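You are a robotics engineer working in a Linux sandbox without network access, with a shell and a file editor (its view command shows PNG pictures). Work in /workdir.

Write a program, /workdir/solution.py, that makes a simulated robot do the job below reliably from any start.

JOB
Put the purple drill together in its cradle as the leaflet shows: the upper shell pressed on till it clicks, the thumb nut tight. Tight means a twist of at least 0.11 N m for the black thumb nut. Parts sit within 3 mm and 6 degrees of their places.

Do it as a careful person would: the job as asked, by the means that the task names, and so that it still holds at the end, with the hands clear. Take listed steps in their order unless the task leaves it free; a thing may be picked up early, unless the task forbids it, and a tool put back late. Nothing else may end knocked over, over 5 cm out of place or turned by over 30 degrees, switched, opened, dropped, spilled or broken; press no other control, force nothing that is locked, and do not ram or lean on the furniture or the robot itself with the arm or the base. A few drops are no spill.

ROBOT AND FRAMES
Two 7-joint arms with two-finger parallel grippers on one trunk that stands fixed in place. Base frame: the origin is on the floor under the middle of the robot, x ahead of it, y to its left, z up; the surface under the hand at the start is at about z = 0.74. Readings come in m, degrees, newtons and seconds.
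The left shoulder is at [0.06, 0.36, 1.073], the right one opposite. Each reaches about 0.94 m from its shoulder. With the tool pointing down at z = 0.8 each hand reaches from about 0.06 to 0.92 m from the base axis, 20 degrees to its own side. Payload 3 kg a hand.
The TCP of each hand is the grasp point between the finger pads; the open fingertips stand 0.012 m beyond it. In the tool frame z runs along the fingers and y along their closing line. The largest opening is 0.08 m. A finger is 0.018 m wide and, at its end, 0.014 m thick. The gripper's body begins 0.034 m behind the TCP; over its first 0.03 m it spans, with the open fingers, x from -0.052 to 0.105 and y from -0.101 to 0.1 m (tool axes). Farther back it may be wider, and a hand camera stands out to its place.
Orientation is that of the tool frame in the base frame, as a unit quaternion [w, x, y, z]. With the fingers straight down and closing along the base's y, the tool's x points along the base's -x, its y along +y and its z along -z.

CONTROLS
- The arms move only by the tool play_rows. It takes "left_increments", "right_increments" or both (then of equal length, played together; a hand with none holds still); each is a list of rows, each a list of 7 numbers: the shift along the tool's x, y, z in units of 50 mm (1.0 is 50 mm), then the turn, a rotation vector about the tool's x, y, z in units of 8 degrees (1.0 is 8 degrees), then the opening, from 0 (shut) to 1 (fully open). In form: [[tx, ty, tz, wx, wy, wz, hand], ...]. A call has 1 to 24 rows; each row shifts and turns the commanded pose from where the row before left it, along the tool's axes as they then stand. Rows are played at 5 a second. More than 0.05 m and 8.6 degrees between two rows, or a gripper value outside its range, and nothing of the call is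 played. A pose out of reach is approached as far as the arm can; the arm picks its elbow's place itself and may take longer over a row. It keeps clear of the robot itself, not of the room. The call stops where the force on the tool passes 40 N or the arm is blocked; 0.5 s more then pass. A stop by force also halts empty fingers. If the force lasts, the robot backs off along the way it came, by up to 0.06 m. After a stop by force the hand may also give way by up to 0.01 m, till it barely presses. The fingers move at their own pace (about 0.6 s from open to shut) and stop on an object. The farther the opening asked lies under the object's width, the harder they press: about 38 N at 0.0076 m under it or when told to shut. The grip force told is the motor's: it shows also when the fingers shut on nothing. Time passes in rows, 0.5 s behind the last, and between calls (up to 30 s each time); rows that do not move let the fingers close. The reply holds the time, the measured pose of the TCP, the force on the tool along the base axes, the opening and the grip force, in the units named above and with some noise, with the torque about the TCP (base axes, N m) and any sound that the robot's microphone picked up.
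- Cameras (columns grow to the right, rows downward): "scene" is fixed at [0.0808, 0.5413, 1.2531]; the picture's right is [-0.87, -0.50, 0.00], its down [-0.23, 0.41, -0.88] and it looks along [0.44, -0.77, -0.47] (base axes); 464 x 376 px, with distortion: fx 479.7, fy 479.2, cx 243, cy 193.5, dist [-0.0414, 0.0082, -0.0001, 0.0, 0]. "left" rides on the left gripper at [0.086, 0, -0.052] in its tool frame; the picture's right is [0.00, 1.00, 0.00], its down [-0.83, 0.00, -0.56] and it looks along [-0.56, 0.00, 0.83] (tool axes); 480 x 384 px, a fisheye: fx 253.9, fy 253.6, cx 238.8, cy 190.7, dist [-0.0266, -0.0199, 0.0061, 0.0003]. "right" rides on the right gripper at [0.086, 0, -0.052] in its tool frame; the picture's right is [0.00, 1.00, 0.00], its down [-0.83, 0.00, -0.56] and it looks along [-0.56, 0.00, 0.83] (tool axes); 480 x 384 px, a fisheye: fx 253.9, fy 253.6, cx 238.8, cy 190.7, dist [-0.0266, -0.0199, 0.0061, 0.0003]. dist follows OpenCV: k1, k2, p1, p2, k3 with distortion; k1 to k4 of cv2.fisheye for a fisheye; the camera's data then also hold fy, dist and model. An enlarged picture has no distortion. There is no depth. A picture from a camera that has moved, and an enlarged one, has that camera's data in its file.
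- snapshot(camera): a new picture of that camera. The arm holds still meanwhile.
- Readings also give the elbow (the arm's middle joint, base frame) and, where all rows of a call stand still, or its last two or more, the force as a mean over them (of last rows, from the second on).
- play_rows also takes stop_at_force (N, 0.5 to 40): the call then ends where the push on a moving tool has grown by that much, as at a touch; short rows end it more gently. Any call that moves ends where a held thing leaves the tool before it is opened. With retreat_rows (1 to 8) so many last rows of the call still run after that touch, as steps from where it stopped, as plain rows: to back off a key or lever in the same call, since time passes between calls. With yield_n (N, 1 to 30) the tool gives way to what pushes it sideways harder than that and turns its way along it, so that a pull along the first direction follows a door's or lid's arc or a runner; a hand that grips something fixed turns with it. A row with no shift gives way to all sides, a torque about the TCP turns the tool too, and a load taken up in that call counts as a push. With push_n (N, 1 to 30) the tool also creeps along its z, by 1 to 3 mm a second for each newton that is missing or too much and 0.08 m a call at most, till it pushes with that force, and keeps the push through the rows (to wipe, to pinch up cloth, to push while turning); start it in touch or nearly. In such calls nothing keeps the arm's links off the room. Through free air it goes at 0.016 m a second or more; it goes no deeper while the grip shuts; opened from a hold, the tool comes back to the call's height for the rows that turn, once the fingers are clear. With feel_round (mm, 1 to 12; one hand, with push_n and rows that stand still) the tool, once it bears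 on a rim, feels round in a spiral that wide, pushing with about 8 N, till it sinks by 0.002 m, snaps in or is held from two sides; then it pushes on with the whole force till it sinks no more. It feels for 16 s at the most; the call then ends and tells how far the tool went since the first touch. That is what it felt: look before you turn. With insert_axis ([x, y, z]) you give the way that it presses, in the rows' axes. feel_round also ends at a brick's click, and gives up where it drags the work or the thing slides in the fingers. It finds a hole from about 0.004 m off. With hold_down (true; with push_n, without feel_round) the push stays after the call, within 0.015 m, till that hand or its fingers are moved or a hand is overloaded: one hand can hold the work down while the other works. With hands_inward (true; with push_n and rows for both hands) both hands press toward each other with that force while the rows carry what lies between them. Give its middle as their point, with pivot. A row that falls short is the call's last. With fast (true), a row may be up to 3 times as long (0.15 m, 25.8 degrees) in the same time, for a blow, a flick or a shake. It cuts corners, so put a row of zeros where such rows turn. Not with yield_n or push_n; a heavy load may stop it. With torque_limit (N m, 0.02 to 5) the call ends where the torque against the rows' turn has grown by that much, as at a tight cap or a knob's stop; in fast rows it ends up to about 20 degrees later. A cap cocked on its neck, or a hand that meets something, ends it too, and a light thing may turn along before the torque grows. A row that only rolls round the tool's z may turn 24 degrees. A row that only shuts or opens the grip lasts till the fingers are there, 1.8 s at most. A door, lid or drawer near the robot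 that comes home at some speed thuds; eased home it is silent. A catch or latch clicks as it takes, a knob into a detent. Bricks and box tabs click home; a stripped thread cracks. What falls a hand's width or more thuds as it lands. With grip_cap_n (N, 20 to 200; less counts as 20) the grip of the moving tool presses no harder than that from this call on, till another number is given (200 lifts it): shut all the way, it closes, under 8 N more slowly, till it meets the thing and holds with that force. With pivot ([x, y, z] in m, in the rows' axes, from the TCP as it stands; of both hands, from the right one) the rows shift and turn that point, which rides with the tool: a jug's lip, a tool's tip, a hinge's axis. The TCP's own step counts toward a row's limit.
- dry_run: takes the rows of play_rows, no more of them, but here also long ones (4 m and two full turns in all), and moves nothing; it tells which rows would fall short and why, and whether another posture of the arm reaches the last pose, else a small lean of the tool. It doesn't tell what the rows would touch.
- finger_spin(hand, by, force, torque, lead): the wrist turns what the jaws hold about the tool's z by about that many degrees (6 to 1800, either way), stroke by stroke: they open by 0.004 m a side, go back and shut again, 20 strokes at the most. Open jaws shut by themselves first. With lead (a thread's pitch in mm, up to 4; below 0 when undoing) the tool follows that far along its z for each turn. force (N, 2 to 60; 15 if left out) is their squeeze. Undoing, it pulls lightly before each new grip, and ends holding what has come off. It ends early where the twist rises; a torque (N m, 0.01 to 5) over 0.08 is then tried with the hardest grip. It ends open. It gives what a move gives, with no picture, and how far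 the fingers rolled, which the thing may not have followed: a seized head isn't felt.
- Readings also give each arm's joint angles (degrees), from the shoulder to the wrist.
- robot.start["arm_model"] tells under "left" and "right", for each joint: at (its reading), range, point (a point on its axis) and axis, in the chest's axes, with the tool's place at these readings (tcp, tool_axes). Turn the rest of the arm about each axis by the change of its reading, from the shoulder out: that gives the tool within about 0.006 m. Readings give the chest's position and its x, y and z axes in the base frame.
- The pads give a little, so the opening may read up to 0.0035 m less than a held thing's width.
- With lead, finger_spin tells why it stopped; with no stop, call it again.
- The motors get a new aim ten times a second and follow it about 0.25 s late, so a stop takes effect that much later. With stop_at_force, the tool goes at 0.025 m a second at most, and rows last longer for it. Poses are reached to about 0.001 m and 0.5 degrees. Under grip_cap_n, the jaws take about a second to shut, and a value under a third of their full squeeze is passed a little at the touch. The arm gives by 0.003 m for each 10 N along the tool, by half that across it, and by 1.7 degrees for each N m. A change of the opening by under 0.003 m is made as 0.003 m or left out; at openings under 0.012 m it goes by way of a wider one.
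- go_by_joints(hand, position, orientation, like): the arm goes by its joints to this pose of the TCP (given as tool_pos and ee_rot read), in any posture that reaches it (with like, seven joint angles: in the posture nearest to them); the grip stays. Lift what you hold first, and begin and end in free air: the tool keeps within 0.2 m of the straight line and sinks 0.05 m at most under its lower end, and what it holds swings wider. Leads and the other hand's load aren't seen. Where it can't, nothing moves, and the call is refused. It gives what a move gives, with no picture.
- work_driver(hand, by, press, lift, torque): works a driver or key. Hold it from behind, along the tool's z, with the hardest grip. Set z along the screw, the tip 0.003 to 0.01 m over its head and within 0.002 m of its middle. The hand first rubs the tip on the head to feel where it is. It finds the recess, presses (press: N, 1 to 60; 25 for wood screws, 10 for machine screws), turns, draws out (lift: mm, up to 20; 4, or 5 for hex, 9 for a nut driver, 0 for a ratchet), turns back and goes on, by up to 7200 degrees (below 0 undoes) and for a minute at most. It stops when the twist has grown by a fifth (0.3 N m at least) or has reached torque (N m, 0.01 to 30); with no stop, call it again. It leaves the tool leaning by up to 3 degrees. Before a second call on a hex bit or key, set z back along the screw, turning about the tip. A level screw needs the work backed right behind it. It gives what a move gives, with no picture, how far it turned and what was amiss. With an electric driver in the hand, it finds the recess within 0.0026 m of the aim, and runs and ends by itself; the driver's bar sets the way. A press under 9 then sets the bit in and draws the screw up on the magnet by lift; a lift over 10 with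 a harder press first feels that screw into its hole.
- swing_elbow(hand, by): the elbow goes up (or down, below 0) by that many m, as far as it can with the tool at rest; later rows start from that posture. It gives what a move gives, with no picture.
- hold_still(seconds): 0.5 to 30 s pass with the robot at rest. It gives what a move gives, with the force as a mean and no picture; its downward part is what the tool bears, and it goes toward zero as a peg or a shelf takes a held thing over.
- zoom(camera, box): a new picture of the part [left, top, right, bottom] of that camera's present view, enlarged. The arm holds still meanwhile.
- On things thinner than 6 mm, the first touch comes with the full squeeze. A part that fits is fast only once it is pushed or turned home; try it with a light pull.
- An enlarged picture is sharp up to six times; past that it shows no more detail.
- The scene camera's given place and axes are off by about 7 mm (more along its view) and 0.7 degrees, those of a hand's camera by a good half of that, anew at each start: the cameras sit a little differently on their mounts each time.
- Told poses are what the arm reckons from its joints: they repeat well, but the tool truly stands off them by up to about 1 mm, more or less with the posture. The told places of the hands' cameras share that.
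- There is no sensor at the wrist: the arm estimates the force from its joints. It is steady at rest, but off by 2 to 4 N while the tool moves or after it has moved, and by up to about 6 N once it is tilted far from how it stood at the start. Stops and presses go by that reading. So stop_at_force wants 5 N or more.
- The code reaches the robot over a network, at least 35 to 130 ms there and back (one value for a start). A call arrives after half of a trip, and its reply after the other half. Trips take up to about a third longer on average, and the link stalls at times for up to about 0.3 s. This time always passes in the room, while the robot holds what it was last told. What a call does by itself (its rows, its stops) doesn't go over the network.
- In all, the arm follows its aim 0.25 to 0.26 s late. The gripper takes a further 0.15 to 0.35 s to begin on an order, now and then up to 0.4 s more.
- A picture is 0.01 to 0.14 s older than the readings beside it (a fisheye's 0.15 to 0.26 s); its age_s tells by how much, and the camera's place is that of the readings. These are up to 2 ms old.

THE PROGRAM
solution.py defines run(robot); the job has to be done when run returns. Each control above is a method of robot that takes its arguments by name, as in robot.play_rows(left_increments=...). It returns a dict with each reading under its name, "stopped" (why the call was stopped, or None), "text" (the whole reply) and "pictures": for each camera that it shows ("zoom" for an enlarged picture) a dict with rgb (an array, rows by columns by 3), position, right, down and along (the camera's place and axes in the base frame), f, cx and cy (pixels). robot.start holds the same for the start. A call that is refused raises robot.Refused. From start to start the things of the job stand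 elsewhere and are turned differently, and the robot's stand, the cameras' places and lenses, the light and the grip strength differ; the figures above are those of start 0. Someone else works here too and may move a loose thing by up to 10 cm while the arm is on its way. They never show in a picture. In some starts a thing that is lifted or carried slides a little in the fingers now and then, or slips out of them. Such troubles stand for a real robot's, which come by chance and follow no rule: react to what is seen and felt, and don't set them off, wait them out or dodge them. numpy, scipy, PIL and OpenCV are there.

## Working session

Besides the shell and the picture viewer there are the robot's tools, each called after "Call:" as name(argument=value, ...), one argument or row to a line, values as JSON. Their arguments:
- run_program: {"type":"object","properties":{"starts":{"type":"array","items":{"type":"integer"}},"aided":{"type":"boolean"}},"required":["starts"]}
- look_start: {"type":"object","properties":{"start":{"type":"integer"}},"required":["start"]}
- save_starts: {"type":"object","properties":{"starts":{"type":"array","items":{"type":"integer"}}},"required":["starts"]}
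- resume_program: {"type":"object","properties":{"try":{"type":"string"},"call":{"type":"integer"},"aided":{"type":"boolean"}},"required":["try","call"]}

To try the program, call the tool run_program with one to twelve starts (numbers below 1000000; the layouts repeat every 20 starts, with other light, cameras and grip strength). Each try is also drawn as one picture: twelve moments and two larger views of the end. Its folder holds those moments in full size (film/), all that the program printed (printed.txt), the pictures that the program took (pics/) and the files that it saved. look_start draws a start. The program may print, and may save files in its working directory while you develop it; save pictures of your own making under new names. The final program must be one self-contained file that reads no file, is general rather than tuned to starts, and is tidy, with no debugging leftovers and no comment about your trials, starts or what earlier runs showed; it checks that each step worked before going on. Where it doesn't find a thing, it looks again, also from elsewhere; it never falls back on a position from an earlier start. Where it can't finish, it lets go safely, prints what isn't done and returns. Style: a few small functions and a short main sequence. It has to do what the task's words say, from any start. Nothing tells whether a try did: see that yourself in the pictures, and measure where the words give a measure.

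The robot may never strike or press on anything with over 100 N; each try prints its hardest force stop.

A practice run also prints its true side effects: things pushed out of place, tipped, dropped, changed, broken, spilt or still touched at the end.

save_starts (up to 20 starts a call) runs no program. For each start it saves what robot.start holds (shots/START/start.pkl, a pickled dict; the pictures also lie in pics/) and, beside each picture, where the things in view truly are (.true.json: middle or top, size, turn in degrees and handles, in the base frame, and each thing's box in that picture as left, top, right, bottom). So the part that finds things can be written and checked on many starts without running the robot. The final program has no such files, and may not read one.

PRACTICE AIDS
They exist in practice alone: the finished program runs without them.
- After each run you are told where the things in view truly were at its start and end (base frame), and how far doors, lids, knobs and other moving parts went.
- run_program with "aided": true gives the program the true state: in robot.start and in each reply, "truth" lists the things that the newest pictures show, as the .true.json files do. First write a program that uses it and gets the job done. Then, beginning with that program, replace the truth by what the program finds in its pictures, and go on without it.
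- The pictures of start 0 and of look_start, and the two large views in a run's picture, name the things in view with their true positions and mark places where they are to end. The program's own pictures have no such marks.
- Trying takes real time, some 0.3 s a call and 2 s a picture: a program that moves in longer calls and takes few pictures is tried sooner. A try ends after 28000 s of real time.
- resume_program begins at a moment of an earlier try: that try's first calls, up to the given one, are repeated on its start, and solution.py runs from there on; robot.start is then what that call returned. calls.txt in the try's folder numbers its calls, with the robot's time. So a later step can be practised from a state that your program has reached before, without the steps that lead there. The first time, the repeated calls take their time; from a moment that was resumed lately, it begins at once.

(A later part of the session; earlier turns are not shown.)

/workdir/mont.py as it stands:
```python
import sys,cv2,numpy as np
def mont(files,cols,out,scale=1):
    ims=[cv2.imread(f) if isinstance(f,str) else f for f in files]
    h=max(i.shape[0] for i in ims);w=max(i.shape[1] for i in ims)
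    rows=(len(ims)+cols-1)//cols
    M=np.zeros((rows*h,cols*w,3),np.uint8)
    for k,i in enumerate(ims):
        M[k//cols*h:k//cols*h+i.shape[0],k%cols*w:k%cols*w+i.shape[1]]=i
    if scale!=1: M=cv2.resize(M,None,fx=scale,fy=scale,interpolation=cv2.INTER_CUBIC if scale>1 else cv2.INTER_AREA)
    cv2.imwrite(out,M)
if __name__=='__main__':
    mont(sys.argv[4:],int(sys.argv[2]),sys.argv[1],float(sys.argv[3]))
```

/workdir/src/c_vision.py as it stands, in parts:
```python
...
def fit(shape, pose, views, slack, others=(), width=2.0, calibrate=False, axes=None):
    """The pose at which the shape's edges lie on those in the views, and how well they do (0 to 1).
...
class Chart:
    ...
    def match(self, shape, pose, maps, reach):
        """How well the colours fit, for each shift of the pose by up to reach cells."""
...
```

Call:
run_program(
  starts=[2,5,13,16],
  aided=true,
)

```text
start 2: the program ran to its end; ended at 3215 s after 1890 calls; force stops 0; side effects: none; picture: runs/025_start2/film.png
truly, at the start (base frame, m): drill motor middle [0.656, -0.266, 0.758], turned 100.0 degrees; drill gearbox middle [0.738, -0.334, 0.762], turned 84.0 degrees; trigger switch middle [0.626, -0.175, 0.752], turned 104.0 degrees; speed control board middle [0.617, -0.411, 0.751], turned 101.0 degrees; contact block middle [0.423, 0.02, 0.751], turned -128.0 degrees; work light middle [0.462, -0.339, 0.75], turned 165.0 degrees; direction slider middle [0.501, -0.124, 0.769], turned -95.0 degrees; bit holder middle [0.538, -0.219, 0.746], turned -9.0 degrees; upper drill shell middle [0.471, 0.232, 0.755], turned 117.0 degrees; black thumb nut middle [0.494, -0.29, 0.749], turned -60.0 degrees; battery cell middle [0.592, 0.393, 0.766], turned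 90.0 degrees; battery cell middle [0.538, 0.393, 0.766], turned 90.0 degrees; lower drill shell middle [0.621, -0.003, 0.79], turned -90.0 degrees; slider stand middle [0.501, -0.124, 0.752], turned -95.0 degrees; battery cell middle [0.592, 0.447, 0.766], turned 90.0 degrees; cell stand middle [0.565, 0.42, 0.748], turned -90.0 degrees
truly, at the end (base frame, m): drill motor middle [0.691, 0.021, 0.779], turned -91.0 degrees; drill gearbox middle [0.69, -0.081, 0.779], turned -91.0 degrees; trigger switch middle [0.636, -0.012, 0.779], turned -91.0 degrees; speed control board middle [0.589, 0.016, 0.779], turned 89.0 degrees; contact block middle [0.533, 0.01, 0.779], turned -91.0 degrees; work light middle [0.543, -0.038, 0.779], turned -91.0 degrees; direction slider middle [0.661, -0.004, 0.779], turned -90.0 degrees; bit holder middle [0.543, 0.021, 0.806], turned -90.0 degrees; upper drill shell middle [0.621, -0.003, 0.794], turned -91.0 degrees; black thumb nut middle [0.519, 0.092, 0.751], turned -138.0 degrees; battery cell middle [0.538, 0.447, 0.766], turned 90.0 degrees; battery cell middle [0.538, 0.393, 0.766], turned 90.0 degrees; battery cell middle [0.592, 0.447, 0.766], turned 90.0 degrees; cell stand middle [0.565, 0.42, 0.748], turned -90.0 degrees; battery cell middle [0.592, 0.393, 0.766], turned 90.0 degrees; battery case middle [0.6, 0.588, 0.761], turned -90.0 degrees
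Mishap: the motor is not where it was
Mishap: test drop
Mishap: test drop
Mishap: the work light is not where it was
Mishap: the work light is not where it was
Mishap: the work light is not where it was
Mishap: the work light is not where it was
Mishap: the work light is not where it was
Mishap: test drop
Mishap: the thumb nut is not down in its seat
Mishap: the thumb nut was not found
Mishap: the thumb nut was not found
Mishap: the thumb nut is not where it was
Mishap: the thumb nut was not found
Mishap: the thumb nut was not found
Mishap: the thumb nut did not get tight
Mishap: the thumb nut is not seen in its seat
Mishap: the thumb nut is not seen in its seat
Mishap: the thumb nut is not seen in its seat
Mishap: the thumb nut is not seen in its seat
Mishap: the thumb nut is not seen in its seat
Mishap: the thumb nut is not seen in its seat
Mishap: the thumb nut is not seen in its seat
Not done: tighten it

start 5: the program ran to its end; ended at 1862 s after 1169 calls; force stops 0; side effects: none; picture: runs/025_start5/film.png
truly, at the start (base frame, m): drill motor middle [0.622, -0.204, 0.758], turned -175.0 degrees; drill gearbox middle [0.783, -0.172, 0.762], turned -108.0 degrees; trigger switch middle [0.489, 0.003, 0.752], turned -45.0 degrees; speed control board middle [0.486, -0.096, 0.751], turned 91.0 degrees; contact block middle [0.683, -0.413, 0.751], turned -100.0 degrees; work light middle [0.449, -0.183, 0.75], turned -44.0 degrees; direction slider middle [0.617, -0.116, 0.769], turned -126.0 degrees; bit holder middle [0.776, -0.312, 0.746], turned 35.0 degrees; upper drill shell middle [0.681, 0.254, 0.755], turned 11.0 degrees; black thumb nut middle [0.848, -0.288, 0.749], turned 75.0 degrees; lower drill shell middle [0.67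, 0.047, 0.79], turned -90.0 degrees; battery cell middle [0.642, 0.443, 0.766], turned 90.0 degrees; battery cell middle [0.588, 0.443, 0.766], turned 90.0 degrees; slider stand middle [0.617, -0.116, 0.752], turned -126.0 degrees; battery cover middle [0.755, 0.47, 0.776], turned -90.0 degrees; cell stand middle [0.615, 0.47, 0.748], turned -90.0 degrees
truly, at the end (base frame, m): drill motor middle [0.74, 0.073, 0.779], turned -89.0 degrees; drill gearbox middle [0.741, -0.028, 0.779], turned -90.0 degrees; trigger switch middle [0.685, 0.039, 0.779], turned -89.0 degrees; speed control board middle [0.638, 0.066, 0.779], turned -90.0 degrees; contact block middle [0.582, 0.06, 0.779], turned -90.0 degrees; work light middle [0.593, 0.012, 0.779], turned -90.0 degrees; direction slider middle [0.71, 0.047, 0.779], turned 91.0 degrees; bit holder middle [0.521, -0.181, 0.772], turned -150.0 degrees; upper drill shell middle [0.671, 0.048, 0.794], turned -89.0 degrees; black thumb nut middle [0.848, -0.288, 0.749], turned 75.0 degrees; battery cell middle [0.588, 0.443, 0.766], turned 90.0 degrees; battery cell middle [0.588, 0.497, 0.766], turned 90.0 degrees; cell stand middle [0.615, 0.47, 0.748], turned -90.0 degrees; battery cell middle [0.642, 0.443, 0.766], turned 90.0 degrees; battery cell middle [0.642, 0.497, 0.766], turned 90.0 degrees; battery case middle [0.65, 0.638, 0.761], turned -90.0 degrees
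Mishap: the right arm was stopped: stopped in row 1 (right hand): the held thing left the tool; the commanded pose is now the measured one
Mishap: test drop
Mishap: test drop
Mishap: the upper shell slipped out of the fingers
Mishap: test drop
Mishap: the fingers did not close on the bit holder
Mishap: there is no way to grip the bit holder
Mishap: the bit holder is not where it was
Mishap: the bit holder is not where it was
Mishap: the bit holder is not where it was
Mishap: the bit holder is not where it was
Mishap: the fingers did not close on the bit holder
Not done: put on the bit holder, put on the thumb nut, tighten it

start 13: the program ran to its end; ended at 1584 s after 1057 calls; force stops 0; side effects: none; picture: runs/025_start13/film.png
truly, at the start (base frame, m): drill motor middle [0.759, 0.023, 0.758], turned 71.0 degrees; drill gearbox middle [0.664, -0.354, 0.762], turned -108.0 degrees; trigger switch middle [0.436, -0.106, 0.752], turned 12.0 degrees; speed control board middle [0.486, -0.371, 0.751], turned 126.0 degrees; contact block middle [0.708, -0.241, 0.751], turned 45.0 degrees; work light middle [0.732, -0.517, 0.75], turned 43.0 degrees; direction slider middle [0.529, -0.272, 0.769], turned -86.0 degrees; bit holder middle [0.575, -0.478, 0.746], turned 10.0 degrees; upper drill shell middle [0.531, 0.079, 0.755], turned -92.0 degrees; black thumb nut middle [0.762, -0.321, 0.749], turned 36.0 degrees; battery cell middle [0.592, 0.293, 0.766], turned 90.0 degrees; battery cover middle [0.705, 0.32, 0.776], turned -90.0 degrees; slider stand middle [0.529, -0.272, 0.752], turned -86.0 degrees; battery cell middle [0.538, 0.293, 0.766], turned 90.0 degrees; battery cell middle [0.592, 0.347, 0.766], turned 90.0 degrees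; cell stand middle [0.565, 0.32, 0.748], turned -90.0 degrees
truly, at the end (base frame, m): drill motor middle [0.69, -0.079, 0.779], turned -90.0 degrees; drill gearbox middle [0.689, -0.181, 0.779], turned -91.0 degrees; trigger switch middle [0.635, -0.112, 0.779], turned -90.0 degrees; contact block middle [0.531, -0.09, 0.779], turned -90.0 degrees; work light middle [0.542, -0.138, 0.779], turned -91.0 degrees; direction slider middle [0.66, -0.104, 0.779], turned 90.0 degrees; bit holder middle [0.542, -0.079, 0.806], turned -90.0 degrees; upper drill shell middle [0.62, -0.103, 0.794], turned -90.0 degrees; black thumb nut middle [0.542, -0.056, 0.822], turned 137.0 degrees; battery cell middle [0.538, 0.347, 0.766], turned 90.0 degrees; battery cell middle [0.538, 0.293, 0.766], turned 90.0 degrees; battery cell middle [0.592, 0.347, 0.766], turned 90.0 degrees; battery case middle [0.6, 0.488, 0.761], turned -90.0 degrees; battery cell middle [0.538, 0.633, 0.766], turned 90.0 degrees; cell stand middle [0.565, 0.32, 0.748], turned -90.0 degrees; slider stand middle [0.529, -0.272, 0.752], turned -86.0 degrees
Mishap: test drop
Mishap: test drop
Mishap: the fingers did not close on the direction slider
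Mishap: test drop
The drill is together.

start 16: the program ran to its end; ended at 1687 s after 1031 calls; force stops 0; side effects: none; picture: runs/025_start16/film.png
truly, at the start (base frame, m): drill motor middle [0.725, -0.295, 0.758], turned -153.0 degrees; drill gearbox middle [0.885, -0.329, 0.762], turned -12.0 degrees; trigger switch middle [0.493, -0.271, 0.752], turned -77.0 degrees; speed control board middle [0.838, -0.05, 0.751], turned 158.0 degrees; contact block middle [0.508, -0.035, 0.751], turned -72.0 degrees; work light middle [0.598, -0.422, 0.75], turned -47.0 degrees; direction slider middle [0.509, -0.157, 0.769], turned -71.0 degrees; bit holder middle [0.81, -0.143, 0.746], turned -100.0 degrees; upper drill shell middle [0.692, 0.221, 0.755], turned -78.0 degrees; black thumb nut middle [0.751, -0.127, 0.749], turned 93.0 degrees; slider stand middle [0.509, -0.157, 0.752], turned -71.0 degrees; battery cell middle [0.642, 0.393, 0.766], turned 90.0 degrees; battery cell middle [0.588, 0.393, 0.766], turned 90.0 degrees; lower drill shell middle [0.671, -0.003, 0.79], turned -90.0 degrees; cell stand middle [0.615, 0.42, 0.748], turned -90.0 degrees; battery cell middle [0.642, 0.447, 0.766], turned 90.0 degrees
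truly, at the end (base frame, m): drill motor middle [0.741, 0.022, 0.779], turned -90.0 degrees; drill gearbox middle [0.741, -0.08, 0.779], turned -90.0 degrees; trigger switch middle [0.686, -0.012, 0.779], turned -91.0 degrees; speed control board middle [0.639, 0.016, 0.779], turned -90.0 degrees; contact block middle [0.582, 0.01, 0.779], turned -90.0 degrees; work light middle [0.593, -0.038, 0.779], turned -90.0 degrees; direction slider middle [0.71, -0.004, 0.779], turned -90.0 degrees; bit holder middle [0.592, 0.021, 0.806], turned -91.0 degrees; upper drill shell middle [0.671, -0.003, 0.794], turned -90.0 degrees; black thumb nut middle [0.593, 0.044, 0.822], turned -166.0 degrees; battery cell middle [0.588, 0.447, 0.766], turned 90.0 degrees; battery cell middle [0.588, 0.393, 0.766], turned 90.0 degrees; battery cell middle [0.642, 0.447, 0.766], turned 90.0 degrees; cell stand middle [0.615, 0.42, 0.748], turned -90.0 degrees; battery cell middle [0.642, 0.393, 0.766], turned 90.0 degrees; battery case middle [0.65, 0.588, 0.761], turned -90.0 degrees
Mishap: test drop
Mishap: the speed board is not where it was
Mishap: test drop
Mishap: test drop
The drill is together.
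```

```bash
cd /workdir; cat > lg2 <<'E'
#!/bin/bash
# lg2 RUN_start from to : compact log
awk -v a=$2 -v b=$3 '{ if (match($0,/#[0-9]+/)) n=substr($0,RSTART+1,RLENGTH-1)+0; if (n>=a && n<=b) print }' runs/$1/log.txt | grep -v "settle\|search\|let_go\|locate\|STOP: None\| find \|fit[0-9]* .* moved\|held vs\| same \| recover\|\] place\|\] take\|\] set_down\|\] put_in" | sed 's/^ *//; s/  */ /g; s/\[ /[/g; s/-0\. /0 /g; s/ 0\. / 0 /g' | uniq | cut -c1-${4:-190}
E
chmod +x lg2; grep -n "NOTE\|CHECKP" runs/025_start2/log.txt | tr '\n' ' '; ./lg2 025_start2 990 1420
```

```text
27:CHECKPOINT 119 49:CHECKPOINT 167 87:CHECKPOINT 248 101:  NOTE drop trigger switch 131:CHECKPOINT 340 153:CHECKPOINT 380 178:CHECKPOINT 425 192:  NOTE drop work light 306:CHECKPOINT 709 328:CHECKPOINT 741 351:CHECKPOINT 788 377:CHECKPOINT 829 391:  NOTE drop thumb nut 564:CHECKPOINT 1763 #1000 recognise100 None []
not here thumb nut [542.9 44.5 819.7 10.7 11.8 -89.4] tilt 14 upset True err [-1.1 6.5 -10.3] yaw -52.0 tilt 133
#1054 recognise101 None []
not here thumb nut [542.9 44.5 819.7 10.7 11.8 -89.4] tilt 14 upset True err [-1.1 6.5 -10.3] yaw -52.0 tilt 133
#1108 recognise102 None []
not here thumb nut [542.9 44.5 819.7 10.7 11.8 -89.4] tilt 14 upset True err [-1.1 6.5 -10.3] yaw -52.0 tilt 133
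!! Mishap the thumb nut was not found
#1132 recognise103 None []
not here thumb nut [542.9 44.5 819.7 10.7 11.8 -89.4] tilt 14 upset True err [-1.1 6.5 -10.3] yaw -52.0 tilt 133
#1186 recognise104 None []
not here thumb nut [542.9 44.5 819.7 10.7 11.8 -89.4] tilt 14 upset True err [-1.1 6.5 -10.3] yaw -52.0 tilt 133
#1201 recognise105 None []
not here thumb nut [542.9 44.5 819.7 10.7 11.8 -89.4] tilt 14 upset True err [-1.1 6.5 -10.3] yaw -52.0 tilt 133
#1255 recognise106 None []
not here thumb nut [542.9 44.5 819.7 10.7 11.8 -89.4] tilt 14 upset True err [-1.1 6.5 -10.3] yaw -52.0 tilt 133
!! Mishap the thumb nut was not found
#1279 recognise107 None []
not here thumb nut [542.9 44.5 819.7 10.7 11.8 -89.4] tilt 14 upset True err [-1.1 6.5 -10.3] yaw -52.0 tilt 133
#1333 recognise108 None []
not here thumb nut [542.9 44.5 819.7 10.7 11.8 -89.4] tilt 14 upset True err [-1.1 6.5 -10.3] yaw -52.0 tilt 133
#1348 recognise109 None []
not here thumb nut [542.9 44.5 819.7 10.7 11.8 -89.4] tilt 14 upset True err [-1.1 6.5 -10.3] yaw -52.0 tilt 133
#1402 recognise110 [543.1 44.1 820. 11.6 10.7 -89.2] [0.34]
FOUND thumb nut [543.1 44.1 820. 11.6 10.7 -89.2] tilt 14 upset True err [-0.9 6.1 -10. ] yaw -51.6 tilt 133
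plan right cost 3 pitch -14 roll 0 w 22 open 34 lift 0 set down goal [480. 140. 748.7 0 0. -30. ]
#1407 sight111 [-1.2 0.6 -0.3 1.3 -0.1 -5.1] [0.3, 0.29, 0.21, 0.17, 0.17, 0.28, 0.16] err [-0.3 7.4 -10. ] yaw -56.9 tilt 133
!! Mishap the thumb nut is not where it was
```

```bash
cd /workdir && ./lg2 025_start2 829 990; ./lg2 025_start2 1407 1780 | grep -v "recognise.*None\|not here"; python - <<'E'
import cv2,re,numpy as np
from mont import mont
L=open('runs/025_start2/log.txt').read()
ks=[int(k) for n,k in re.findall(r'#(\d+) (?:inspect|recognise|hold|sight)(\d+)',L) if 829<int(n)<1001]; print(ks)
ims=[cv2.imread(f'runs/025_start2/fit{k:03d}.jpg') for k in ks]
T=[]
for i in ims: T+=[i[:,k*400:k*400+400] for k in range(3)] if i.shape[1]==1200 else [i]
mont([cv2.resize(i,(260,260)) for i in T],6,'tmp/m.png')
E
```

```text
#829 inspect84 bit holder [-0.7 0.6 0.4 -0.1 0 0.3] 0.86 err [-0.1 0.2 0.1] yaw 0.3 tilt 0
CHECKPOINT 829
spot thumb nut [494.1 -290. 748.7 0 0 -128.7] err [0.1 0 -0.3] yaw -68.7 tilt 0
plan right cost 1 pitch 0 roll 0 w 22 open 34 lift 0 seat goal [542.3 43.5 821.4 -0.1 -0.1 135. ]
#839 sight85 [0. -0.2 0 0 0 -1.9] [0.72, 0.21, 0.15, 0.17, 0.17, 0.16, 0.73] err [-0.1 0.1 -0.3] yaw -70.5 tilt 0
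NOTE drop thumb nut
!! Mishap test drop
FLIPPED [162.9, 26.2, -141.4, 149.5, 15.3, 31.1, -170.3]
FLIPPED [143.7, 37.6, -160.2, 152.2, 13.2, 64.2, -116.1]
#864 [1124s] unwind
#884 recognise88 [588.4 -244.8 750.9 92. -6.7 -10.4] [0.58]
FOUND thumb nut [588.4 -244.8 750.7 89.7 -8.5 -8.5] tilt 90 upset True err [0.4 0.2 -0.3] yaw -178.8 tilt 90
plan right cost 2 pitch -66 roll 0 w 22 open 34 lift 0 set down goal [540. -280. 760.4 5.4 -3.1 -59.9]
#889 sight89 [-0.2 0 0.4 0 -2.1 0 ] [0.6, 0.27, 0.6, 0.25, 0.19, 0.11, 0.08] err [0.1 -0.2 -0.3] yaw 179.1 tilt 90
#910 hold92 SLID [2. -0.1 3.2 -0.4 -18.3 -1.1] thumb nut shift 3.8 [0.51, 0.69, 0.82, 0.6, 0.51, 0.82, 0.59] op 20.8
#912 play_rows {'stop_at_force': 8} STOP: the force on the tool changed by as much as was asked; the commanded p F [-2.6, 2.6, 0.7] pos [0.5501, -0.2739, 0.7785] op 0.0208 []
#935 recognise93 [578.9 -256.7 742.3 0.3 -0.8 96.1] [0.61]
FOUND thumb nut [578.9 -256.7 748.7 0 0 96.1] tilt 0 upset False err [0.9 0.3 -0.3] yaw 60.1 tilt 180
spot thumb nut [578.8 -257. 748.7 0 0 40. ] err [0.8 0 -0.3] yaw 4.0 tilt 180
plan right cost 1 pitch 0 roll 0 w 22 open 34 lift 0 seat goal [542.3 43.5 821.4 0.1 -0.1 -45. ]
#946 sight94 [0 -0.2 0 0 0 -0.7] [0.42, 0.41, 0.24, 0.22, 0.17, 0.22, 0.15] err [0.9 -0.1 -0.3] yaw 3.3 tilt 180
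#959 hold97 SLID [-3.1 0 7.9 0.1 -1.5 0 ] thumb nut shift 5.14 [0.31, 0.44, 0.42, 0.39, 0.36, 0.34, 0.42] op 21.2
lowered [-0.2 0.6 6.5 -0.3 -0.1 0 ] lift 0
#977 inspect99 thumb nut [-0.9 0.6 -1.7 -0.8 14.3 0 ] 0.35 NOTSIT err [-1.1 6.5 -10.3] yaw -52.0 tilt 133
!! Mishap the thumb nut is not down in its seat
#1407 sight111 [-1.2 0.6 -0.3 1.3 -0.1 -5.1] [0.3, 0.29, 0.21, 0.17, 0.17, 0.28, 0.16] err [-0.3 7.4 -10. ] yaw -56.9 tilt 133
!! Mishap the thumb nut is not where it was
!! Mishap the thumb nut was not found
!! Mishap the thumb nut was not found
#1763 recognise120 [543.6 43.2 801.2 -3.9 -1.3 -112.5] [0.37]
FOUND thumb nut [543.6 43.2 801.2 0 0 -112.6] tilt 0 upset True err [-0.4 5.2 -28.8] yaw -74.6 tilt 133
CHECKPOINT 1763
#1763 [2010s] tighten thumb nut
#1768 inspect121 thumb nut [-0.6 1.6 -0.6 3.8 -2.1 0 ] 0.39 err [-0.2 6.1 -9.2] yaw -52.1 tilt 133
TEXT fingers rolled: 900.0 | strokes: 6
#1772 inspect122 thumb nut [0.6 0.7 2. 0.9 -20.4 -0.6] 0.39 NOTSIT err [1. -6.1 -6.7] yaw 132.2 tilt 135
[85, 88, 89, 92, 93, 94, 97, 99, 100]
```

View /workdir/tmp/m.png

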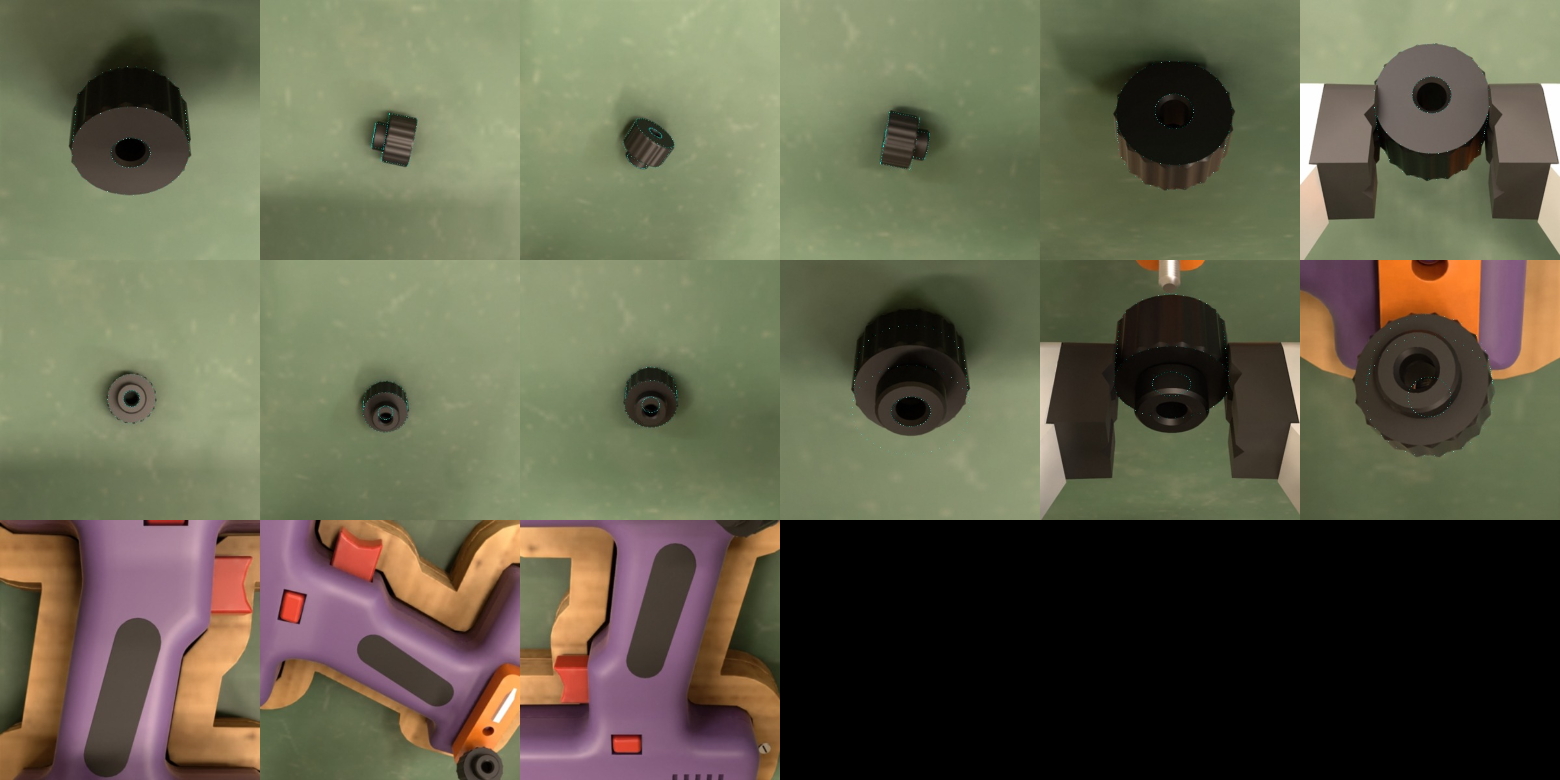

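```bash
cd /workdir && ./lg2 025_start2 167 215; echo ...; ./lg2 025_start2 440 660 | grep -v "^spot\|^!!"; echo; ./lg2 025_start5 870 1200 | grep -v "^spot"
```

```text
#167 inspect9 gearbox [-0.4 0.2 -0.6 0.1 0.7 0.1] 0.62 err [0.7 0 -0.8] yaw 0.1 tilt 0
CHECKPOINT 167
spot motor [656. -265.9 758. 0 0 99.7] err [0. 0.1 0 ] yaw -0.3 tilt 0
plan right cost 13 pitch 0 roll 0 w 36 open 48 lift 7 seat goal [690.4 21.6 778.9 0.1 -0.1 -90. ]
#178 sight10 [-0.2 0 0 0 0 -0.2] [0.01, 0.01, 0.01, 0.01, 0.01, 0.01, 0.0] err [-56.9 -73.1 0 ] yaw 0.5 tilt 0
!! Mishap the motor is not where it was
#202 recognise11 [713.9 -192.3 757.7 0 0 99.3] [0.74]
FOUND motor [713.9 -192.3 758. 0 0 99.3] tilt 0 upset False err [0.9 0.7 0 ] yaw 0.3 tilt 0
spot motor [714. -192.1 758. 0 0 99.3] err [1. 0.9 0 ] yaw 0.3 tilt 0
plan right cost 23 pitch -6 roll 0 w 36 open 48 lift 8 seat goal [690.4 21.6 778.9 0.1 -0.1 -90. ]
#214 sight12 [0.1 0.3 -0.3 0 0. 0.1] [0.73, 0.65, 0.62, 0.73, 0.73, 0.2, 0.26] err [0.7 1. -0.3] yaw 0.4 tilt 0
...
NOTE drop work light
#476 recognise44 [571.5 -133.8 747.9 23.7 86. -22.3] [0.81]
FOUND work light [571.5 -133.8 757.7 23.1 87.8 -23.1] tilt 90 upset True err [0.5 0.2 -0.3] yaw -139.2 tilt 90
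plan right cost 2 pitch 66 roll 0 w 18 open 30 lift 0 set down goal [440. -200. 759.1 -153.1 88.4 8. ]
#481 sight45 [0.1 -1.6 -15.1 1.6 0 0. ] [0.12, 0.27, 0.29, 0.19, 0.27, 0.19, 0.25] err [-13.4 6.2 -0.4] yaw -25.3 tilt 90
#504 recognise46 [571.3 -133.8 747.9 24.3 87.7 -21.8] [0.81]
FOUND work light [571.3 -133.8 757.7 -110.8 29.1 110.8] tilt 90 upset True err [0.3 0.2 -0.3] yaw -81.4 tilt 90
plan right cost 2 pitch -66 roll 0 w 18 open 30 lift 0 set down goal [440. -200. 759.1 3.1 5.4 -59.9]
#509 sight47 [0 -1.3 18.2 -0.3 0 0. ] [0.12, 0.31, 0.3, 0.27, 0.15, 0.2, 0.24] err [-14.9 10.3 -0.2] yaw 175.9 tilt 90
#532 recognise48 [571.4 -133.6 747.8 24.3 87.2 -21.7] [0.75]
FOUND work light [571.4 -133.6 757.7 23. 87.8 -23. ] tilt 90 upset True err [0.4 0.4 -0.3] yaw -95.9 tilt 90
plan right cost 5 pitch 66 roll 0 w 18 open 30 lift 0 set down goal [440. -200. 759.1 -153.1 88.4 8. ]
#537 sight49 [0 1.3 -14.3 -2. 0 0 ] [0.11, 0.31, 0.34, 0.3, 0.27, 0.19, 0.19] err [-11.4 8.6 -0.3] yaw 56.1 tilt 90
#560 recognise50 [571.4 -133.7 747.8 -111.5 27.9 109.2] [0.79]
FOUND work light [571.4 -133.7 757.7 23. 87.8 -23. ] tilt 90 upset True err [0.4 0.3 -0.3] yaw -122.1 tilt 90
plan left cost 6 pitch 66 roll 0 w 18 open 30 lift 0 set down goal [440. -200. 759.1 172.1 46.1 -9. ]
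#568 sight51 [-0.1 0.6 -16. -0.4 0 0 ] [0.18, 0.3, 0.25, 0.26, 0.15, 0.26, 0.19] err [-13.3 8.7 -0.2] yaw 174.6 tilt 90
#593 recognise52 [571.4 -133.7 747.4 -111.1 27.9 110. ] [0.76]
FOUND work light [571.4 -133.7 757.7 22.9 87.9 -22.9] tilt 90 upset True err [0.4 0.3 -0.3] yaw -106.0 tilt 90
plan right cost 7 pitch -66 roll 0 w 18 open 30 lift 0 set down goal [440. -200. 759.6 3.1 5.4 -59.9]
#599 sight53 [-0.1 1.3 15. 2.9 0 0 ] [0.18, 0.31, 0.23, 0.21, 0.24, 0.15, 0.18] err [14.2 -5.9 -0.2] yaw 41.1 tilt 90
#621 recognise54 [571.4 -133.6 747.6 111.3 -29.7 111.6] [0.65]
FOUND work light [571.4 -133.6 747.7 -22.7 -87.9 -22.7] tilt 90 upset True err [0.4 0.4 -0.3] yaw 95.7 tilt 90
plan right cost 4 pitch -72 roll 0 w 18 open 30 lift 0 set down goal [440. -200. 762.7 9.4 -5.4 119.7]
#626 sight55 [-0.1 -0.4 -0.1 -0.8 0 0 ] [0.82, 0.82, 0.81, 0.33, 0.24, 0.24, 0.3] err [0.3 0 -0.3] yaw -7.8 tilt 90

#891 recognise88 [281.6 -396.2 751.1 77.2 75.7 65.1] [0.36]
FOUND bit holder [281.6 -396.2 751.1 77.2 75.7 65.1] tilt 100 upset True err [-239.4 -215.2 -20.9] yaw -120.3 tilt 90
plan right cost 305 pitch 52 roll 0 w 64 open 76 lift 0 set down goal [520. -220. 749.3 9.7 36.1 146.2]
#896 sight89 [0.4 -0.1 -0.7 0 0 0 ] [0.38, 0.39, 0.39, 0.38, 0.39, 0.39, 0.39] err [-240.2 -214.8 -20.9] yaw -120.3 tilt 90
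!! Mishap the fingers did not close on the bit holder
#929 recognise90 None []
not here bit holder [280.8 -395.8 751.1 77.2 75.7 65.1] tilt 100 upset True err [-240.2 -214.8 -20.9] yaw -120.3 tilt 90
#944 recognise91 [274.5 -92.6 735.4 121.9 -122. -11. ] [0.37]
FOUND bit holder [274.5 -92.6 735.4 121.9 -122. -11. ] tilt 170 upset True err [-246.5 88.4 -36.6] yaw 59.9 tilt 90
!! Mishap there is no way to grip the bit holder
#968 recognise92 [277.7 139.1 823.5 70.9 67.2 71.8] [0.34]
FOUND bit holder [277.7 139.1 823.5 69.3 69.3 69.3] tilt 90 upset True err [-243.3 320.1 51.5] yaw -120.0 tilt 90
plan right cost 5 pitch -66 roll 0 w 64 open 76 lift 0 set down goal [460. 80. 760.6 8. 5.1 24.7]
#974 sight93 [-0.3 0 -2.5 0 -0.3 0 ] [0.13, 0.13, 0.14, 0.13, 0.13, 0.13, 0.13] err [-245.8 319.9 51.5] yaw -120.3 tilt 90
!! Mishap the bit holder is not where it was
#1003 recognise94 [285.4 -64.4 845.5 -64.5 -62.9 73.6] [0.44]
FOUND bit holder [285.4 -64.4 845.5 -64.5 -62.9 73.6] tilt 82 upset True err [-235.6 116.6 73.5] yaw -120.0 tilt 90
plan left cost 6 pitch -59 roll 0 w 64 open 76 lift 0 set down goal [480. -40. 755.8 -4.5 0 0 ]
FLIPPED [-34.5, -14.8, 103.7, 148.8, -22.7, 19.8, 91.8]
FLIPPED [-38.8, -11.5, 107.0, 148.1, -30.4, 21.7, 97.4]
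#1017 sight95 [13.8 -1.2 -6.2 0 -1.8 0.2] [0.05, 0.1, 0.11, 0.09, 0.1, 0.11, 0.08] err [-229.3 130.4 73.6] yaw -118.2 tilt 90
!! Mishap the bit holder is not where it was
FLIPPED [-161.1, 41.1, 149.2, 151.6, -21.3, 66.6, -86.6]
#1024 [1403s] unwind
#1047 recognise96 [284.7 84.8 769.6 78.8 78.1 62.5] [0.43]
FOUND bit holder [284.7 84.8 769.6 78.8 78.1 62.5] tilt 103 upset True err [-236.3 265.8 -2.4] yaw -120.5 tilt 90
plan right cost 305 pitch -85 roll 0 w 64 open 76 lift 0 set down goal [460. 120. 760.6 26.4 9.1 23.7]
#1055 sight97 [7.5 1. 4.5 0 0.3 -0.1] [0.1, 0.11, 0.11, 0.11, 0.07, 0.15, 0.09] err [-231.6 273.3 -2.4] yaw -120.3 tilt 90
!! Mishap the bit holder is not where it was
#1081 recognise98 None []
not here bit holder [284.7 84.8 769.6 78.8 78.1 62.5] tilt 103 upset True err [-236.3 265.8 -2.4] yaw -120.5 tilt 90
#1096 recognise99 [285.7 85.8 766.2 74.8 81.1 58.7] [0.48]
FOUND bit holder [285.7 85.8 766.2 74.8 81.1 58.7] tilt 103 upset True err [-235.3 266.8 -5.8] yaw -119.4 tilt 90
plan left cost 308 pitch -79 roll 0 w 64 open 76 lift 0 set down goal [440. 0 759.7 -3.4 33.8 171.1]
#1102 sight100 [-0.2 0.4 2. -0.6 7. -1.6] [0.21, 0.15, 0.16, 0.15, 0.15, 0.15, 0.15] err [-233.3 266.6 -5.8] yaw -112.2 tilt 90
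!! Mishap the bit holder is not where it was
#1131 recognise101 None []
not here bit holder [285.7 85.8 766.2 74.8 81.1 58.7] tilt 103 upset True err [-235.3 266.8 -5.8] yaw -119.4 tilt 90
#1146 recognise102 [284.7 86.9 763.7 75.6 79. 60.6] [0.46]
FOUND bit holder [284.7 86.9 763.7 75.6 79. 60.6] tilt 102 upset True err [-236.3 267.9 -8.3] yaw -120.1 tilt 90
plan left cost 308 pitch 54 roll 0 w 64 open 76 lift 0 set down goal [580. 220. 749.5 28.9 7.7 29.3]
#1151 sight103 [1.1 -0.6 -3. 0 0.3 -0.1] [0.41, 0.41, 0.41, 0.4, 0.4, 0.41, 0.4] err [-239.4 269. -8.3] yaw -119.8 tilt 90
!! Mishap the fingers did not close on the bit holder
#1162 [1573s] withdraw
END 1169 1577s
```

```bash
cd /workdir && for s in 13 16; do echo == $s; ./lg2 025_start$s 119 1200 170 | grep -v "^spot\|CHECK\|lowered\|roll 0 .* seat goal\|inspect\|sight.*\[0\.[5-9]"; done; echo == 5; ./lg2 025_start5 119 870 170 | grep -v "^spot\|CHECK\|lowered\|roll 0 .* seat goal\|inspect\|sight.*\[0\.[5-9]"; ls runs/025_start5/pics | sed -n '1,6p'; cat pic.py | head -12
```

```text
== 13
plan right cost 32 pitch 6 roll 0 w 20 open 25 lift 0 set down goal [580. -340. 750.1 0 0. 0 ]
plan left cost 63 pitch 6 roll 12 w 36 open 48 lift 14 seat goal [689.6 -77.6 779. -0.2 0.2 -89.2]
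NOTE drop motor
!! Mishap test drop
#264 recognise19 [439.5 -173.1 757. 0.1 0.5 -102.6] [0.62]
FOUND motor [439.5 -173.1 757.4 0 0. -102.6] tilt 0 upset False err [0.5 -0.1 -0.6] yaw 0.4 tilt 0
NOTE drop direction slider
!! Mishap test drop
#398 recognise35 [417.4 -199.6 743.9 53.6 89.9 90.5] [0.65]
FOUND direction slider [417.4 -199.6 743.6 53. 90.1 90.1] tilt 90 upset True err [0.4 0.4 -0.4] yaw -180.0 tilt 90
plan right cost 2 pitch 66 roll 0 w 24 open 32 lift 0 set down goal [440. -20. 769.7 90. -155.9 0 ]
!! Mishap the fingers did not close on the direction slider
#436 recognise37 [417.4 -199.7 743.8 53.7 89.8 90.6] [0.66]
FOUND direction slider [417.4 -199.7 743.6 53. 90.1 90.1] tilt 90 upset True err [0.4 0.3 -0.4] yaw -180.0 tilt 90
plan right cost 5 pitch 66 roll 0 w 24 open 32 lift 0 set down goal [440. -20. 769.7 90. -155.9 0 ]
#476 hold41 SLID [12.1 0.5 -2.5 2.7 10.2 -0.2] direction slider shift 7.81 [0.27, 0.46, 0.56, 0.62, 0.45, 0.62, 0.37] op 22.7
#500 recognise42 [440.1 -17.3 766. 0.3 -0.1 -118.3] [0.54]
FOUND direction slider [440.1 -17.3 766.1 0 0 -118.3] tilt 0 upset False err [0.1 -0.3 -0.9] yaw -179.3 tilt 0
#523 recognise43 [440.1 -17.2 765.7 0.1 -0.1 -118.3] [0.57]
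FOUND direction slider [440.1 -17.2 766.1 0 0 -118.3] tilt 0 upset False err [0.1 -0.2 -0.9] yaw -179.3 tilt 0
#602 [833s] press
#607 play_rows {'stop_at_force': 9} STOP: the force on the tool changed by as much as was asked; the commanded p F [-0.2, -0.2, 1.6] pos [0.5867, -0.0856, 0.8021] op 0.0 
plan right cost 3 pitch 0 roll 0 w 18 open 30 lift 0 set down goal [620. -280. 749.1 0 0. 0 ]
NOTE drop work light
!! Mishap test drop
FLIPPED [-120.0, 14.0, 120.1, 135.7, -22.7, 30.9, -164.2]
FLIPPED [-160.5, 41.1, 149.0, 151.5, -21.7, 67.0, -86.0]
#683 [894s] unwind
#703 recognise64 [676. -360.4 747.7 -127.1 0.3 -126.9] [0.71]
FOUND work light [676. -360.4 747.1 0.1 -90. 0.1] tilt 90 upset True err [0 -0.4 -0.9] yaw -76.1 tilt 90
plan right cost 5 pitch 66 roll 0 w 18 open 30 lift 0 set down goal [480. -400. 758.4 179.8 0 9.4]
#723 hold68 SLID [-3.2 -0.3 1.9 0.2 10.8 -0.2] work light shift 3.06 [0.69, 0.75, 0.72, 0.74, 0.64, 0.63, 0.64] op 17.1
#748 recognise69 [494.2 -401.9 749.1 0.4 -0.4 -1. ] [0.77]
FOUND work light [494.2 -401.9 749.1 0 0 -1. ] tilt 0 upset False err [-0.8 0.1 -0.9] yaw 0.0 tilt 180
#877 play_rows {'stop_at_force': 7} STOP: the force on the tool changed by as much as was asked; the commanded p F [0.6, 0.8, -0.1] pos [0.601, -0.0887, 0.8092] op 0.043 
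#880 hold87 SLID [-0.2 0 -0.1 0.1 1.2 0.1] upper shell shift 1.37 [0.53, 0.64, 0.63, 0.48, 0.59, 0.46, 0.64] op 43.0
#883 play_rows {'stop_at_force': 7} STOP: the force on the tool changed by as much as was asked; the commanded p F [1.5, 1.9, -0.2] pos [0.6008, -0.0882, 0.8043] op 0.043
#886 hold88 SLID [2.3 0 1.6 -0.8 -8. -0.3] upper shell shift 10.16 [0.3, 0.65, 0.5, 0.64, 0.65, 0.58, 0.56] op 43.0
#899 play_rows {'stop_at_force': 7} STOP: the force on the tool changed by as much as was asked; the commanded p F [-0.9, -1.1, -0.6] pos [0.6001, -0.088, 0.8151] op 0.04
#902 hold89 SLID [-0.6 -0.3 0.2 -0.2 0.2 -0.4] upper shell shift 0.88 [0.69, 0.66, 0.66, 0.64, 0.64, 0.48, 0.66] op 42.7
#915 play_rows {'stop_at_force': 7} STOP: the force on the tool changed by as much as was asked; the commanded p F [-1.2, -0.6, 0.2] pos [0.6, -0.0878, 0.8082] op 0.0427 
#918 hold90 SLID [-0.5 -0.1 -0.5 -0.1 3.4 0 ] upper shell shift 3.56 [0.49, 0.68, 0.68, 0.62, 0.65, 0.68, 0.55] op 42.7
#926 play_rows {'stop_at_force': 7} STOP: the force on the tool changed by as much as was asked; the commanded p F [-0.6, -1.0, -0.4] pos [0.5997, -0.0882, 0.8077] op 0.0
#929 hold91 SLID [-0.5 0 -0.6 -0.1 3.7 0.1] upper shell shift 4.1 [0.46, 0.65, 0.68, 0.63, 0.64, 0.65, 0.5] op 42.7
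#939 [1143s] press_shut upper shell
#939 [1143s] press
#944 play_rows {'stop_at_force': 30} STOP: the force on the tool changed by as much as was asked; the commanded p F [-1.5, -0.8, 4.2] pos [0.6363, -0.0982, 0.8138] op 0.0
#1021 [1213s] tighten thumb nut
TEXT fingers rolled: 900.0 | strokes: 6
TEXT fingers rolled: 880.0 | strokes: 6
#1047 finger_spin {'hand': 'right', 'by': 900, 'force': 15, 'torque': 0.18, 'lead': 0.8} STOP: the twist at the wrist rose to the torque asked for F [-0.1, 0.4, 1.3] pos 
TEXT fingers rolled: 369.0 | strokes: 6 | stopped: the twist at the wrist rose to the torque asked for
#1050 [1374s] withdraw
END 1057 1378s
== 16
plan right cost 28 pitch 0 roll 0 w 64 open 72 lift 0 set down goal [660. -180. 745.4 0 0. 0 ]
plan right cost 10 pitch 0 roll 0 w 22 open 34 lift 0 set down goal [500. 80. 748.4 0 0. 180. ]
NOTE drop gearbox
!! Mishap test drop
#240 recognise15 [518.3 229.4 761.3 0.5 -0.2 -59.6] [0.57]
FOUND gearbox [518.3 229.4 761.6 0 0 -59.6] tilt 0 upset False err [-0.7 -0.6 -0.4] yaw -0.6 tilt 180
#415 play_rows {'stop_at_force': 7} STOP: the force on the tool changed by as much as was asked; the commanded p F [-0.7, -0.3, 1.9] pos [0.7078, -0.0039, 0.8287] op 0.01
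plan right cost 70 pitch -24 roll 0 w 40 open 52 lift 0 set down goal [600. -240. 750.4 0 0 -120. ]
!! Mishap the speed board is not where it was
#464 recognise42 [837.3 27.4 750.5 -0.5 0.7 160.6] [0.75]
FOUND speed board [837.3 27.4 750.4 0 0 160.6] tilt 0 upset False err [0.3 0.4 -0.6] yaw -0.4 tilt 0
plan left cost 94 pitch -24 roll 0 w 40 open 52 lift 0 set down goal [500. 240. 750.4 0 0. -60. ]
NOTE drop contact block
!! Mishap test drop
#629 recognise62 [498.4 -52.1 750.6 0.7 -0.2 -59.8] [0.68]
FOUND contact block [498.4 -52.1 750.4 0 0 -59.8] tilt 0 upset False err [-0.1 0.2 -0.6] yaw 0.2 tilt 0
#716 [1030s] press_shut upper shell
#716 [1030s] press
#724 play_rows {'stop_at_force': 30} STOP: the force on the tool changed by as much as was asked; the commanded p F [1.2, 0.2, 2.8] pos [0.6871, 0.0034, 0.8138] op 0.0 ['
NOTE drop thumb nut
!! Mishap test drop
#814 recognise85 [464.2 -30.9 750.8 87.1 -26.4 -20.8] [0.54]
FOUND thumb nut [464.2 -30.9 750.3 87.7 -23.7 -23.6] tilt 90 upset True err [0.2 0.1 -0.7] yaw -0.2 tilt 90
plan right cost 2 pitch -66 roll 0 w 22 open 34 lift 0 set down goal [460. 40. 760.1 6. 0 0 ]
#857 recognise90 [436.5 57.5 751.1 24.3 -117.5 -115.3] [0.54]
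FOUND thumb nut [436.5 57.5 750.3 21.9 -115.5 -115.5] tilt 90 upset True err [0.5 -0.5 -0.7] yaw -179.5 tilt 90
plan left cost 5 pitch -66 roll 0 w 22 open 34 lift 0 set down goal [480. -80. 760.1 2.1 7.9 149.8]
#909 recognise95 [469.3 -100.8 750.5 89.3 -19.2 -23.1] [0.53]
FOUND thumb nut [469.3 -100.8 750.3 88.2 -21.1 -21.1] tilt 90 upset True err [-0.7 0.2 -0.7] yaw 0.1 tilt 90
plan right cost 7 pitch -66 roll 0 w 22 open 30 lift 0 set down goal [440. -40. 760.5 9. 0 0 ]
#926 hold99 SLID [-1.8 -0.1 2.3 -0.1 8.9 0.1] thumb nut shift 1.35 [0.79, 0.82, 0.77, 0.79, 0.81, 0.77, 0.77] op 21.7
#950 recognise100 [442.4 -35.9 748.6 0.1 0.9 -174. ] [0.62]
FOUND thumb nut [442.4 -35.9 748.4 0 0. -174. ] tilt 0 upset False err [-0.6 0.1 -0.6] yaw -114.0 tilt 0
#981 play_rows {'stop_at_force': 11} STOP: the force on the tool changed by as much as was asked; the commanded p F [-0.3, -1.1, 1.1] pos [0.5931, 0.0444, 0.8445] op 0.02
#1002 [1300s] tighten thumb nut
TEXT fingers rolled: 900.0 | strokes: 7
TEXT fingers rolled: 900.0 | strokes: 7
#1021 finger_spin {'hand': 'right', 'by': 900, 'force': 15, 'torque': 0.18, 'lead': 0.8} STOP: the twist at the wrist rose to the torque asked for F [-0.4, -1.0, 0.4] pos
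TEXT fingers rolled: 344.0 | strokes: 5 | stopped: the twist at the wrist rose to the torque asked for
#1024 [1448s] withdraw
END 1031 1452s
== 5
plan right cost 19 pitch 6 roll 6 w 43 open 55 lift 3 seat goal [739.7 -29.8 778.7 -0.1 0.1 -90.2]
#138 play_rows {} STOP: the held thing left the tool; the commanded pose is now the measured o F [-0.6, -0.6, -0.5] pos [0.781, -0.1768, 0.8193] op 0.0 []
!! Mishap the right arm was stopped: stopped in row 1 (right hand): the held thing left the tool; the commanded pose is now the measured one
#160 recognise6 [775.9 -176.2 761.6 0.4 -0.1 -112.8] [0.57]
FOUND gearbox [775.9 -176.2 762. 0 0 -112.8] tilt 0 upset False err [-0.1 -0.2 0 ] yaw 0.2 tilt 0
NOTE drop direction slider
!! Mishap test drop
#352 recognise28 [484.8 4.4 744.5 79. 51.7 51.8] [0.63]
FOUND direction slider [484.8 4.4 744.3 -78.8 -51.7 51.7] tilt 90 upset True err [-0.2 0.4 0.3] yaw -0.4 tilt 90
plan right cost 2 pitch -66 roll 0 w 24 open 32 lift 0 set down goal [480. 0 770.4 0 0 -150. ]
#400 recognise33 [480.3 0.1 766.8 0 0.3 -152.8] [0.55]
FOUND direction slider [480.3 0.1 766.8 0 0 -152.8] tilt 0 upset False err [0.3 0.1 -0.2] yaw -0.8 tilt 180
#423 recognise34 [480.3 0.1 766.8 0.2 -0.2 27.4] [0.59]
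FOUND direction slider [480.3 0.1 766.8 0 0 27.4] tilt 0 upset False err [0.3 0.1 -0.2] yaw 179.4 tilt 180
NOTE drop speed board
!! Mishap test drop
FLIPPED [163.8, 24.2, -127.7, 142.2, 10.3, 35.2, -150.6]
FLIPPED [144.0, 37.3, -160.6, 152.0, 13.0, 64.6, -115.9]
#490 [729s] unwind
#510 recognise44 [565.6 -79.5 747.6 1.8 0.5 -94. ] [0.53]
FOUND speed board [565.6 -79.5 750.8 0 0. -94. ] tilt 0 upset False err [79.6 16.5 -0.2] yaw 175.0 tilt 0
#549 [805s] press
#554 play_rows {'stop_at_force': 9} STOP: the force on the tool changed by as much as was asked; the commanded p F [-0.4, -0.2, 0.8] pos [0.6364, 0.0668, 0.8023] op 0.0 [
!! Mishap the upper shell slipped out of the fingers
#670 play_rows {} STOP: the held thing left the tool; the commanded pose is now the measured o F [-0.2, -0.4, 0.9] pos [0.399, -0.4497, 1.0698] op 0.0259 []
#691 recognise67 [678.3 252.4 740.8 0.2 0 12.1] [0.8]
FOUND upper shell [678.3 252.4 739.8 0 0. 12.1] tilt 0 upset False err [-2.7 -1.6 -0.7] yaw 1.1 tilt 0
#731 play_rows {'stop_at_force': 7} STOP: the force on the tool changed by as much as was asked; the commanded p F [0.3, 0.8, 2.4] pos [0.6508, 0.0623, 0.834] op 0.0429 [
#734 hold73 SLID [1.2 0 0.6 -1.1 -7.5 -0.3] upper shell shift 8.45 [0.31, 0.68, 0.68, 0.67, 0.67, 0.62, 0.68] op 42.9
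#747 play_rows {'stop_at_force': 7} STOP: the force on the tool changed by as much as was asked; the commanded p F [1.6, -0.1, 2.7] pos [0.649, 0.0625, 0.8348] op 0.0429 
#750 hold74 SLID [0.3 0 1. -0.6 -7.6 -0.5] upper shell shift 7.31 [0.38, 0.73, 0.73, 0.73, 0.72, 0.73, 0.73] op 42.9
#763 play_rows {'stop_at_force': 7} STOP: the force on the tool changed by as much as was asked; the commanded p F [1.2, -0.2, 1.8] pos [0.6493, 0.0612, 0.8073] op 0.0429
#766 hold75 SLID [-0.5 0 -0.4 0 3.9 -0.3] upper shell shift 3.7 [0.5, 0.71, 0.72, 0.66, 0.71, 0.72, 0.72] op 42.9
#768 play_rows {'stop_at_force': 7} STOP: the force on the tool changed by as much as was asked; the commanded p F [0.8, 0.0, 1.5] pos [0.6494, 0.0635, 0.8353] op 0.0429 
#771 hold76 SLID [0.7 0 1.1 0 -7.7 -0.1] upper shell shift 7.06 [0.5, 0.75, 0.75, 0.74, 0.75, 0.75, 0.75] op 42.9
#774 play_rows {'stop_at_force': 7} STOP: the force on the tool changed by as much as was asked; the commanded p F [1.7, 0.9, 1.6] pos [0.6473, 0.0615, 0.8359] op 0.0429 
#777 hold77 SLID [0.2 0 1.4 -0.1 -7.2 -0.1] upper shell shift 6.14 [0.43, 0.78, 0.78, 0.78, 0.78, 0.78, 0.78] op 42.9
#785 [1007s] press_shut upper shell
#785 [1007s] press
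#793 play_rows {'stop_at_force': 30} STOP: the force on the tool changed by as much as was asked; the commanded p F [-1.9, 0.7, 4.5] pos [0.6858, 0.053, 0.8138] op 0.0 ['
NOTE drop bit holder
!! Mishap test drop
#847 recognise83 [582.4 -240.4 745.8 -153.7 91.9 -0.8] [0.89]
FOUND bit holder [582.4 -240.4 745.8 -154.5 92.3 0 ] tilt 180 upset True err [0.4 0.6 -0.2] yaw 0.3 tilt 180
plan right cost 2 pitch -24 roll 0 w 18 open 26 lift 0 set down goal [520. -180. 773.9 45.2 78.3 -47.6]
000_left.json
000_left.png
000_right.json
000_right.png
000_scene.json
000_scene.png
import glob,sys
def pic(run,call):
    "file of the zoom picture taken at this call of a run folder"
    d=glob.glob(f'/workdir/runs/{run}')[0]
    calls=[int(l.split()[0]) for l in open(d+'/calls.txt') if l.split()[-1]=='zoom']
    files=sorted(glob.glob(d+'/pics/*_zoom.png'),key=lambda f:int(f.split('/')[-1].split('_')[0]))
    k=max(i for i,c in enumerate(calls) if c<=call)
    return files[k]
if __name__=='__main__':
    from mont import mont
    fs=[pic(sys.argv[1],int(c)) for c in sys.argv[2:]]; print(fs); mont(fs,min(3,len(fs)),'/workdir/tmp/m.png',1)
```

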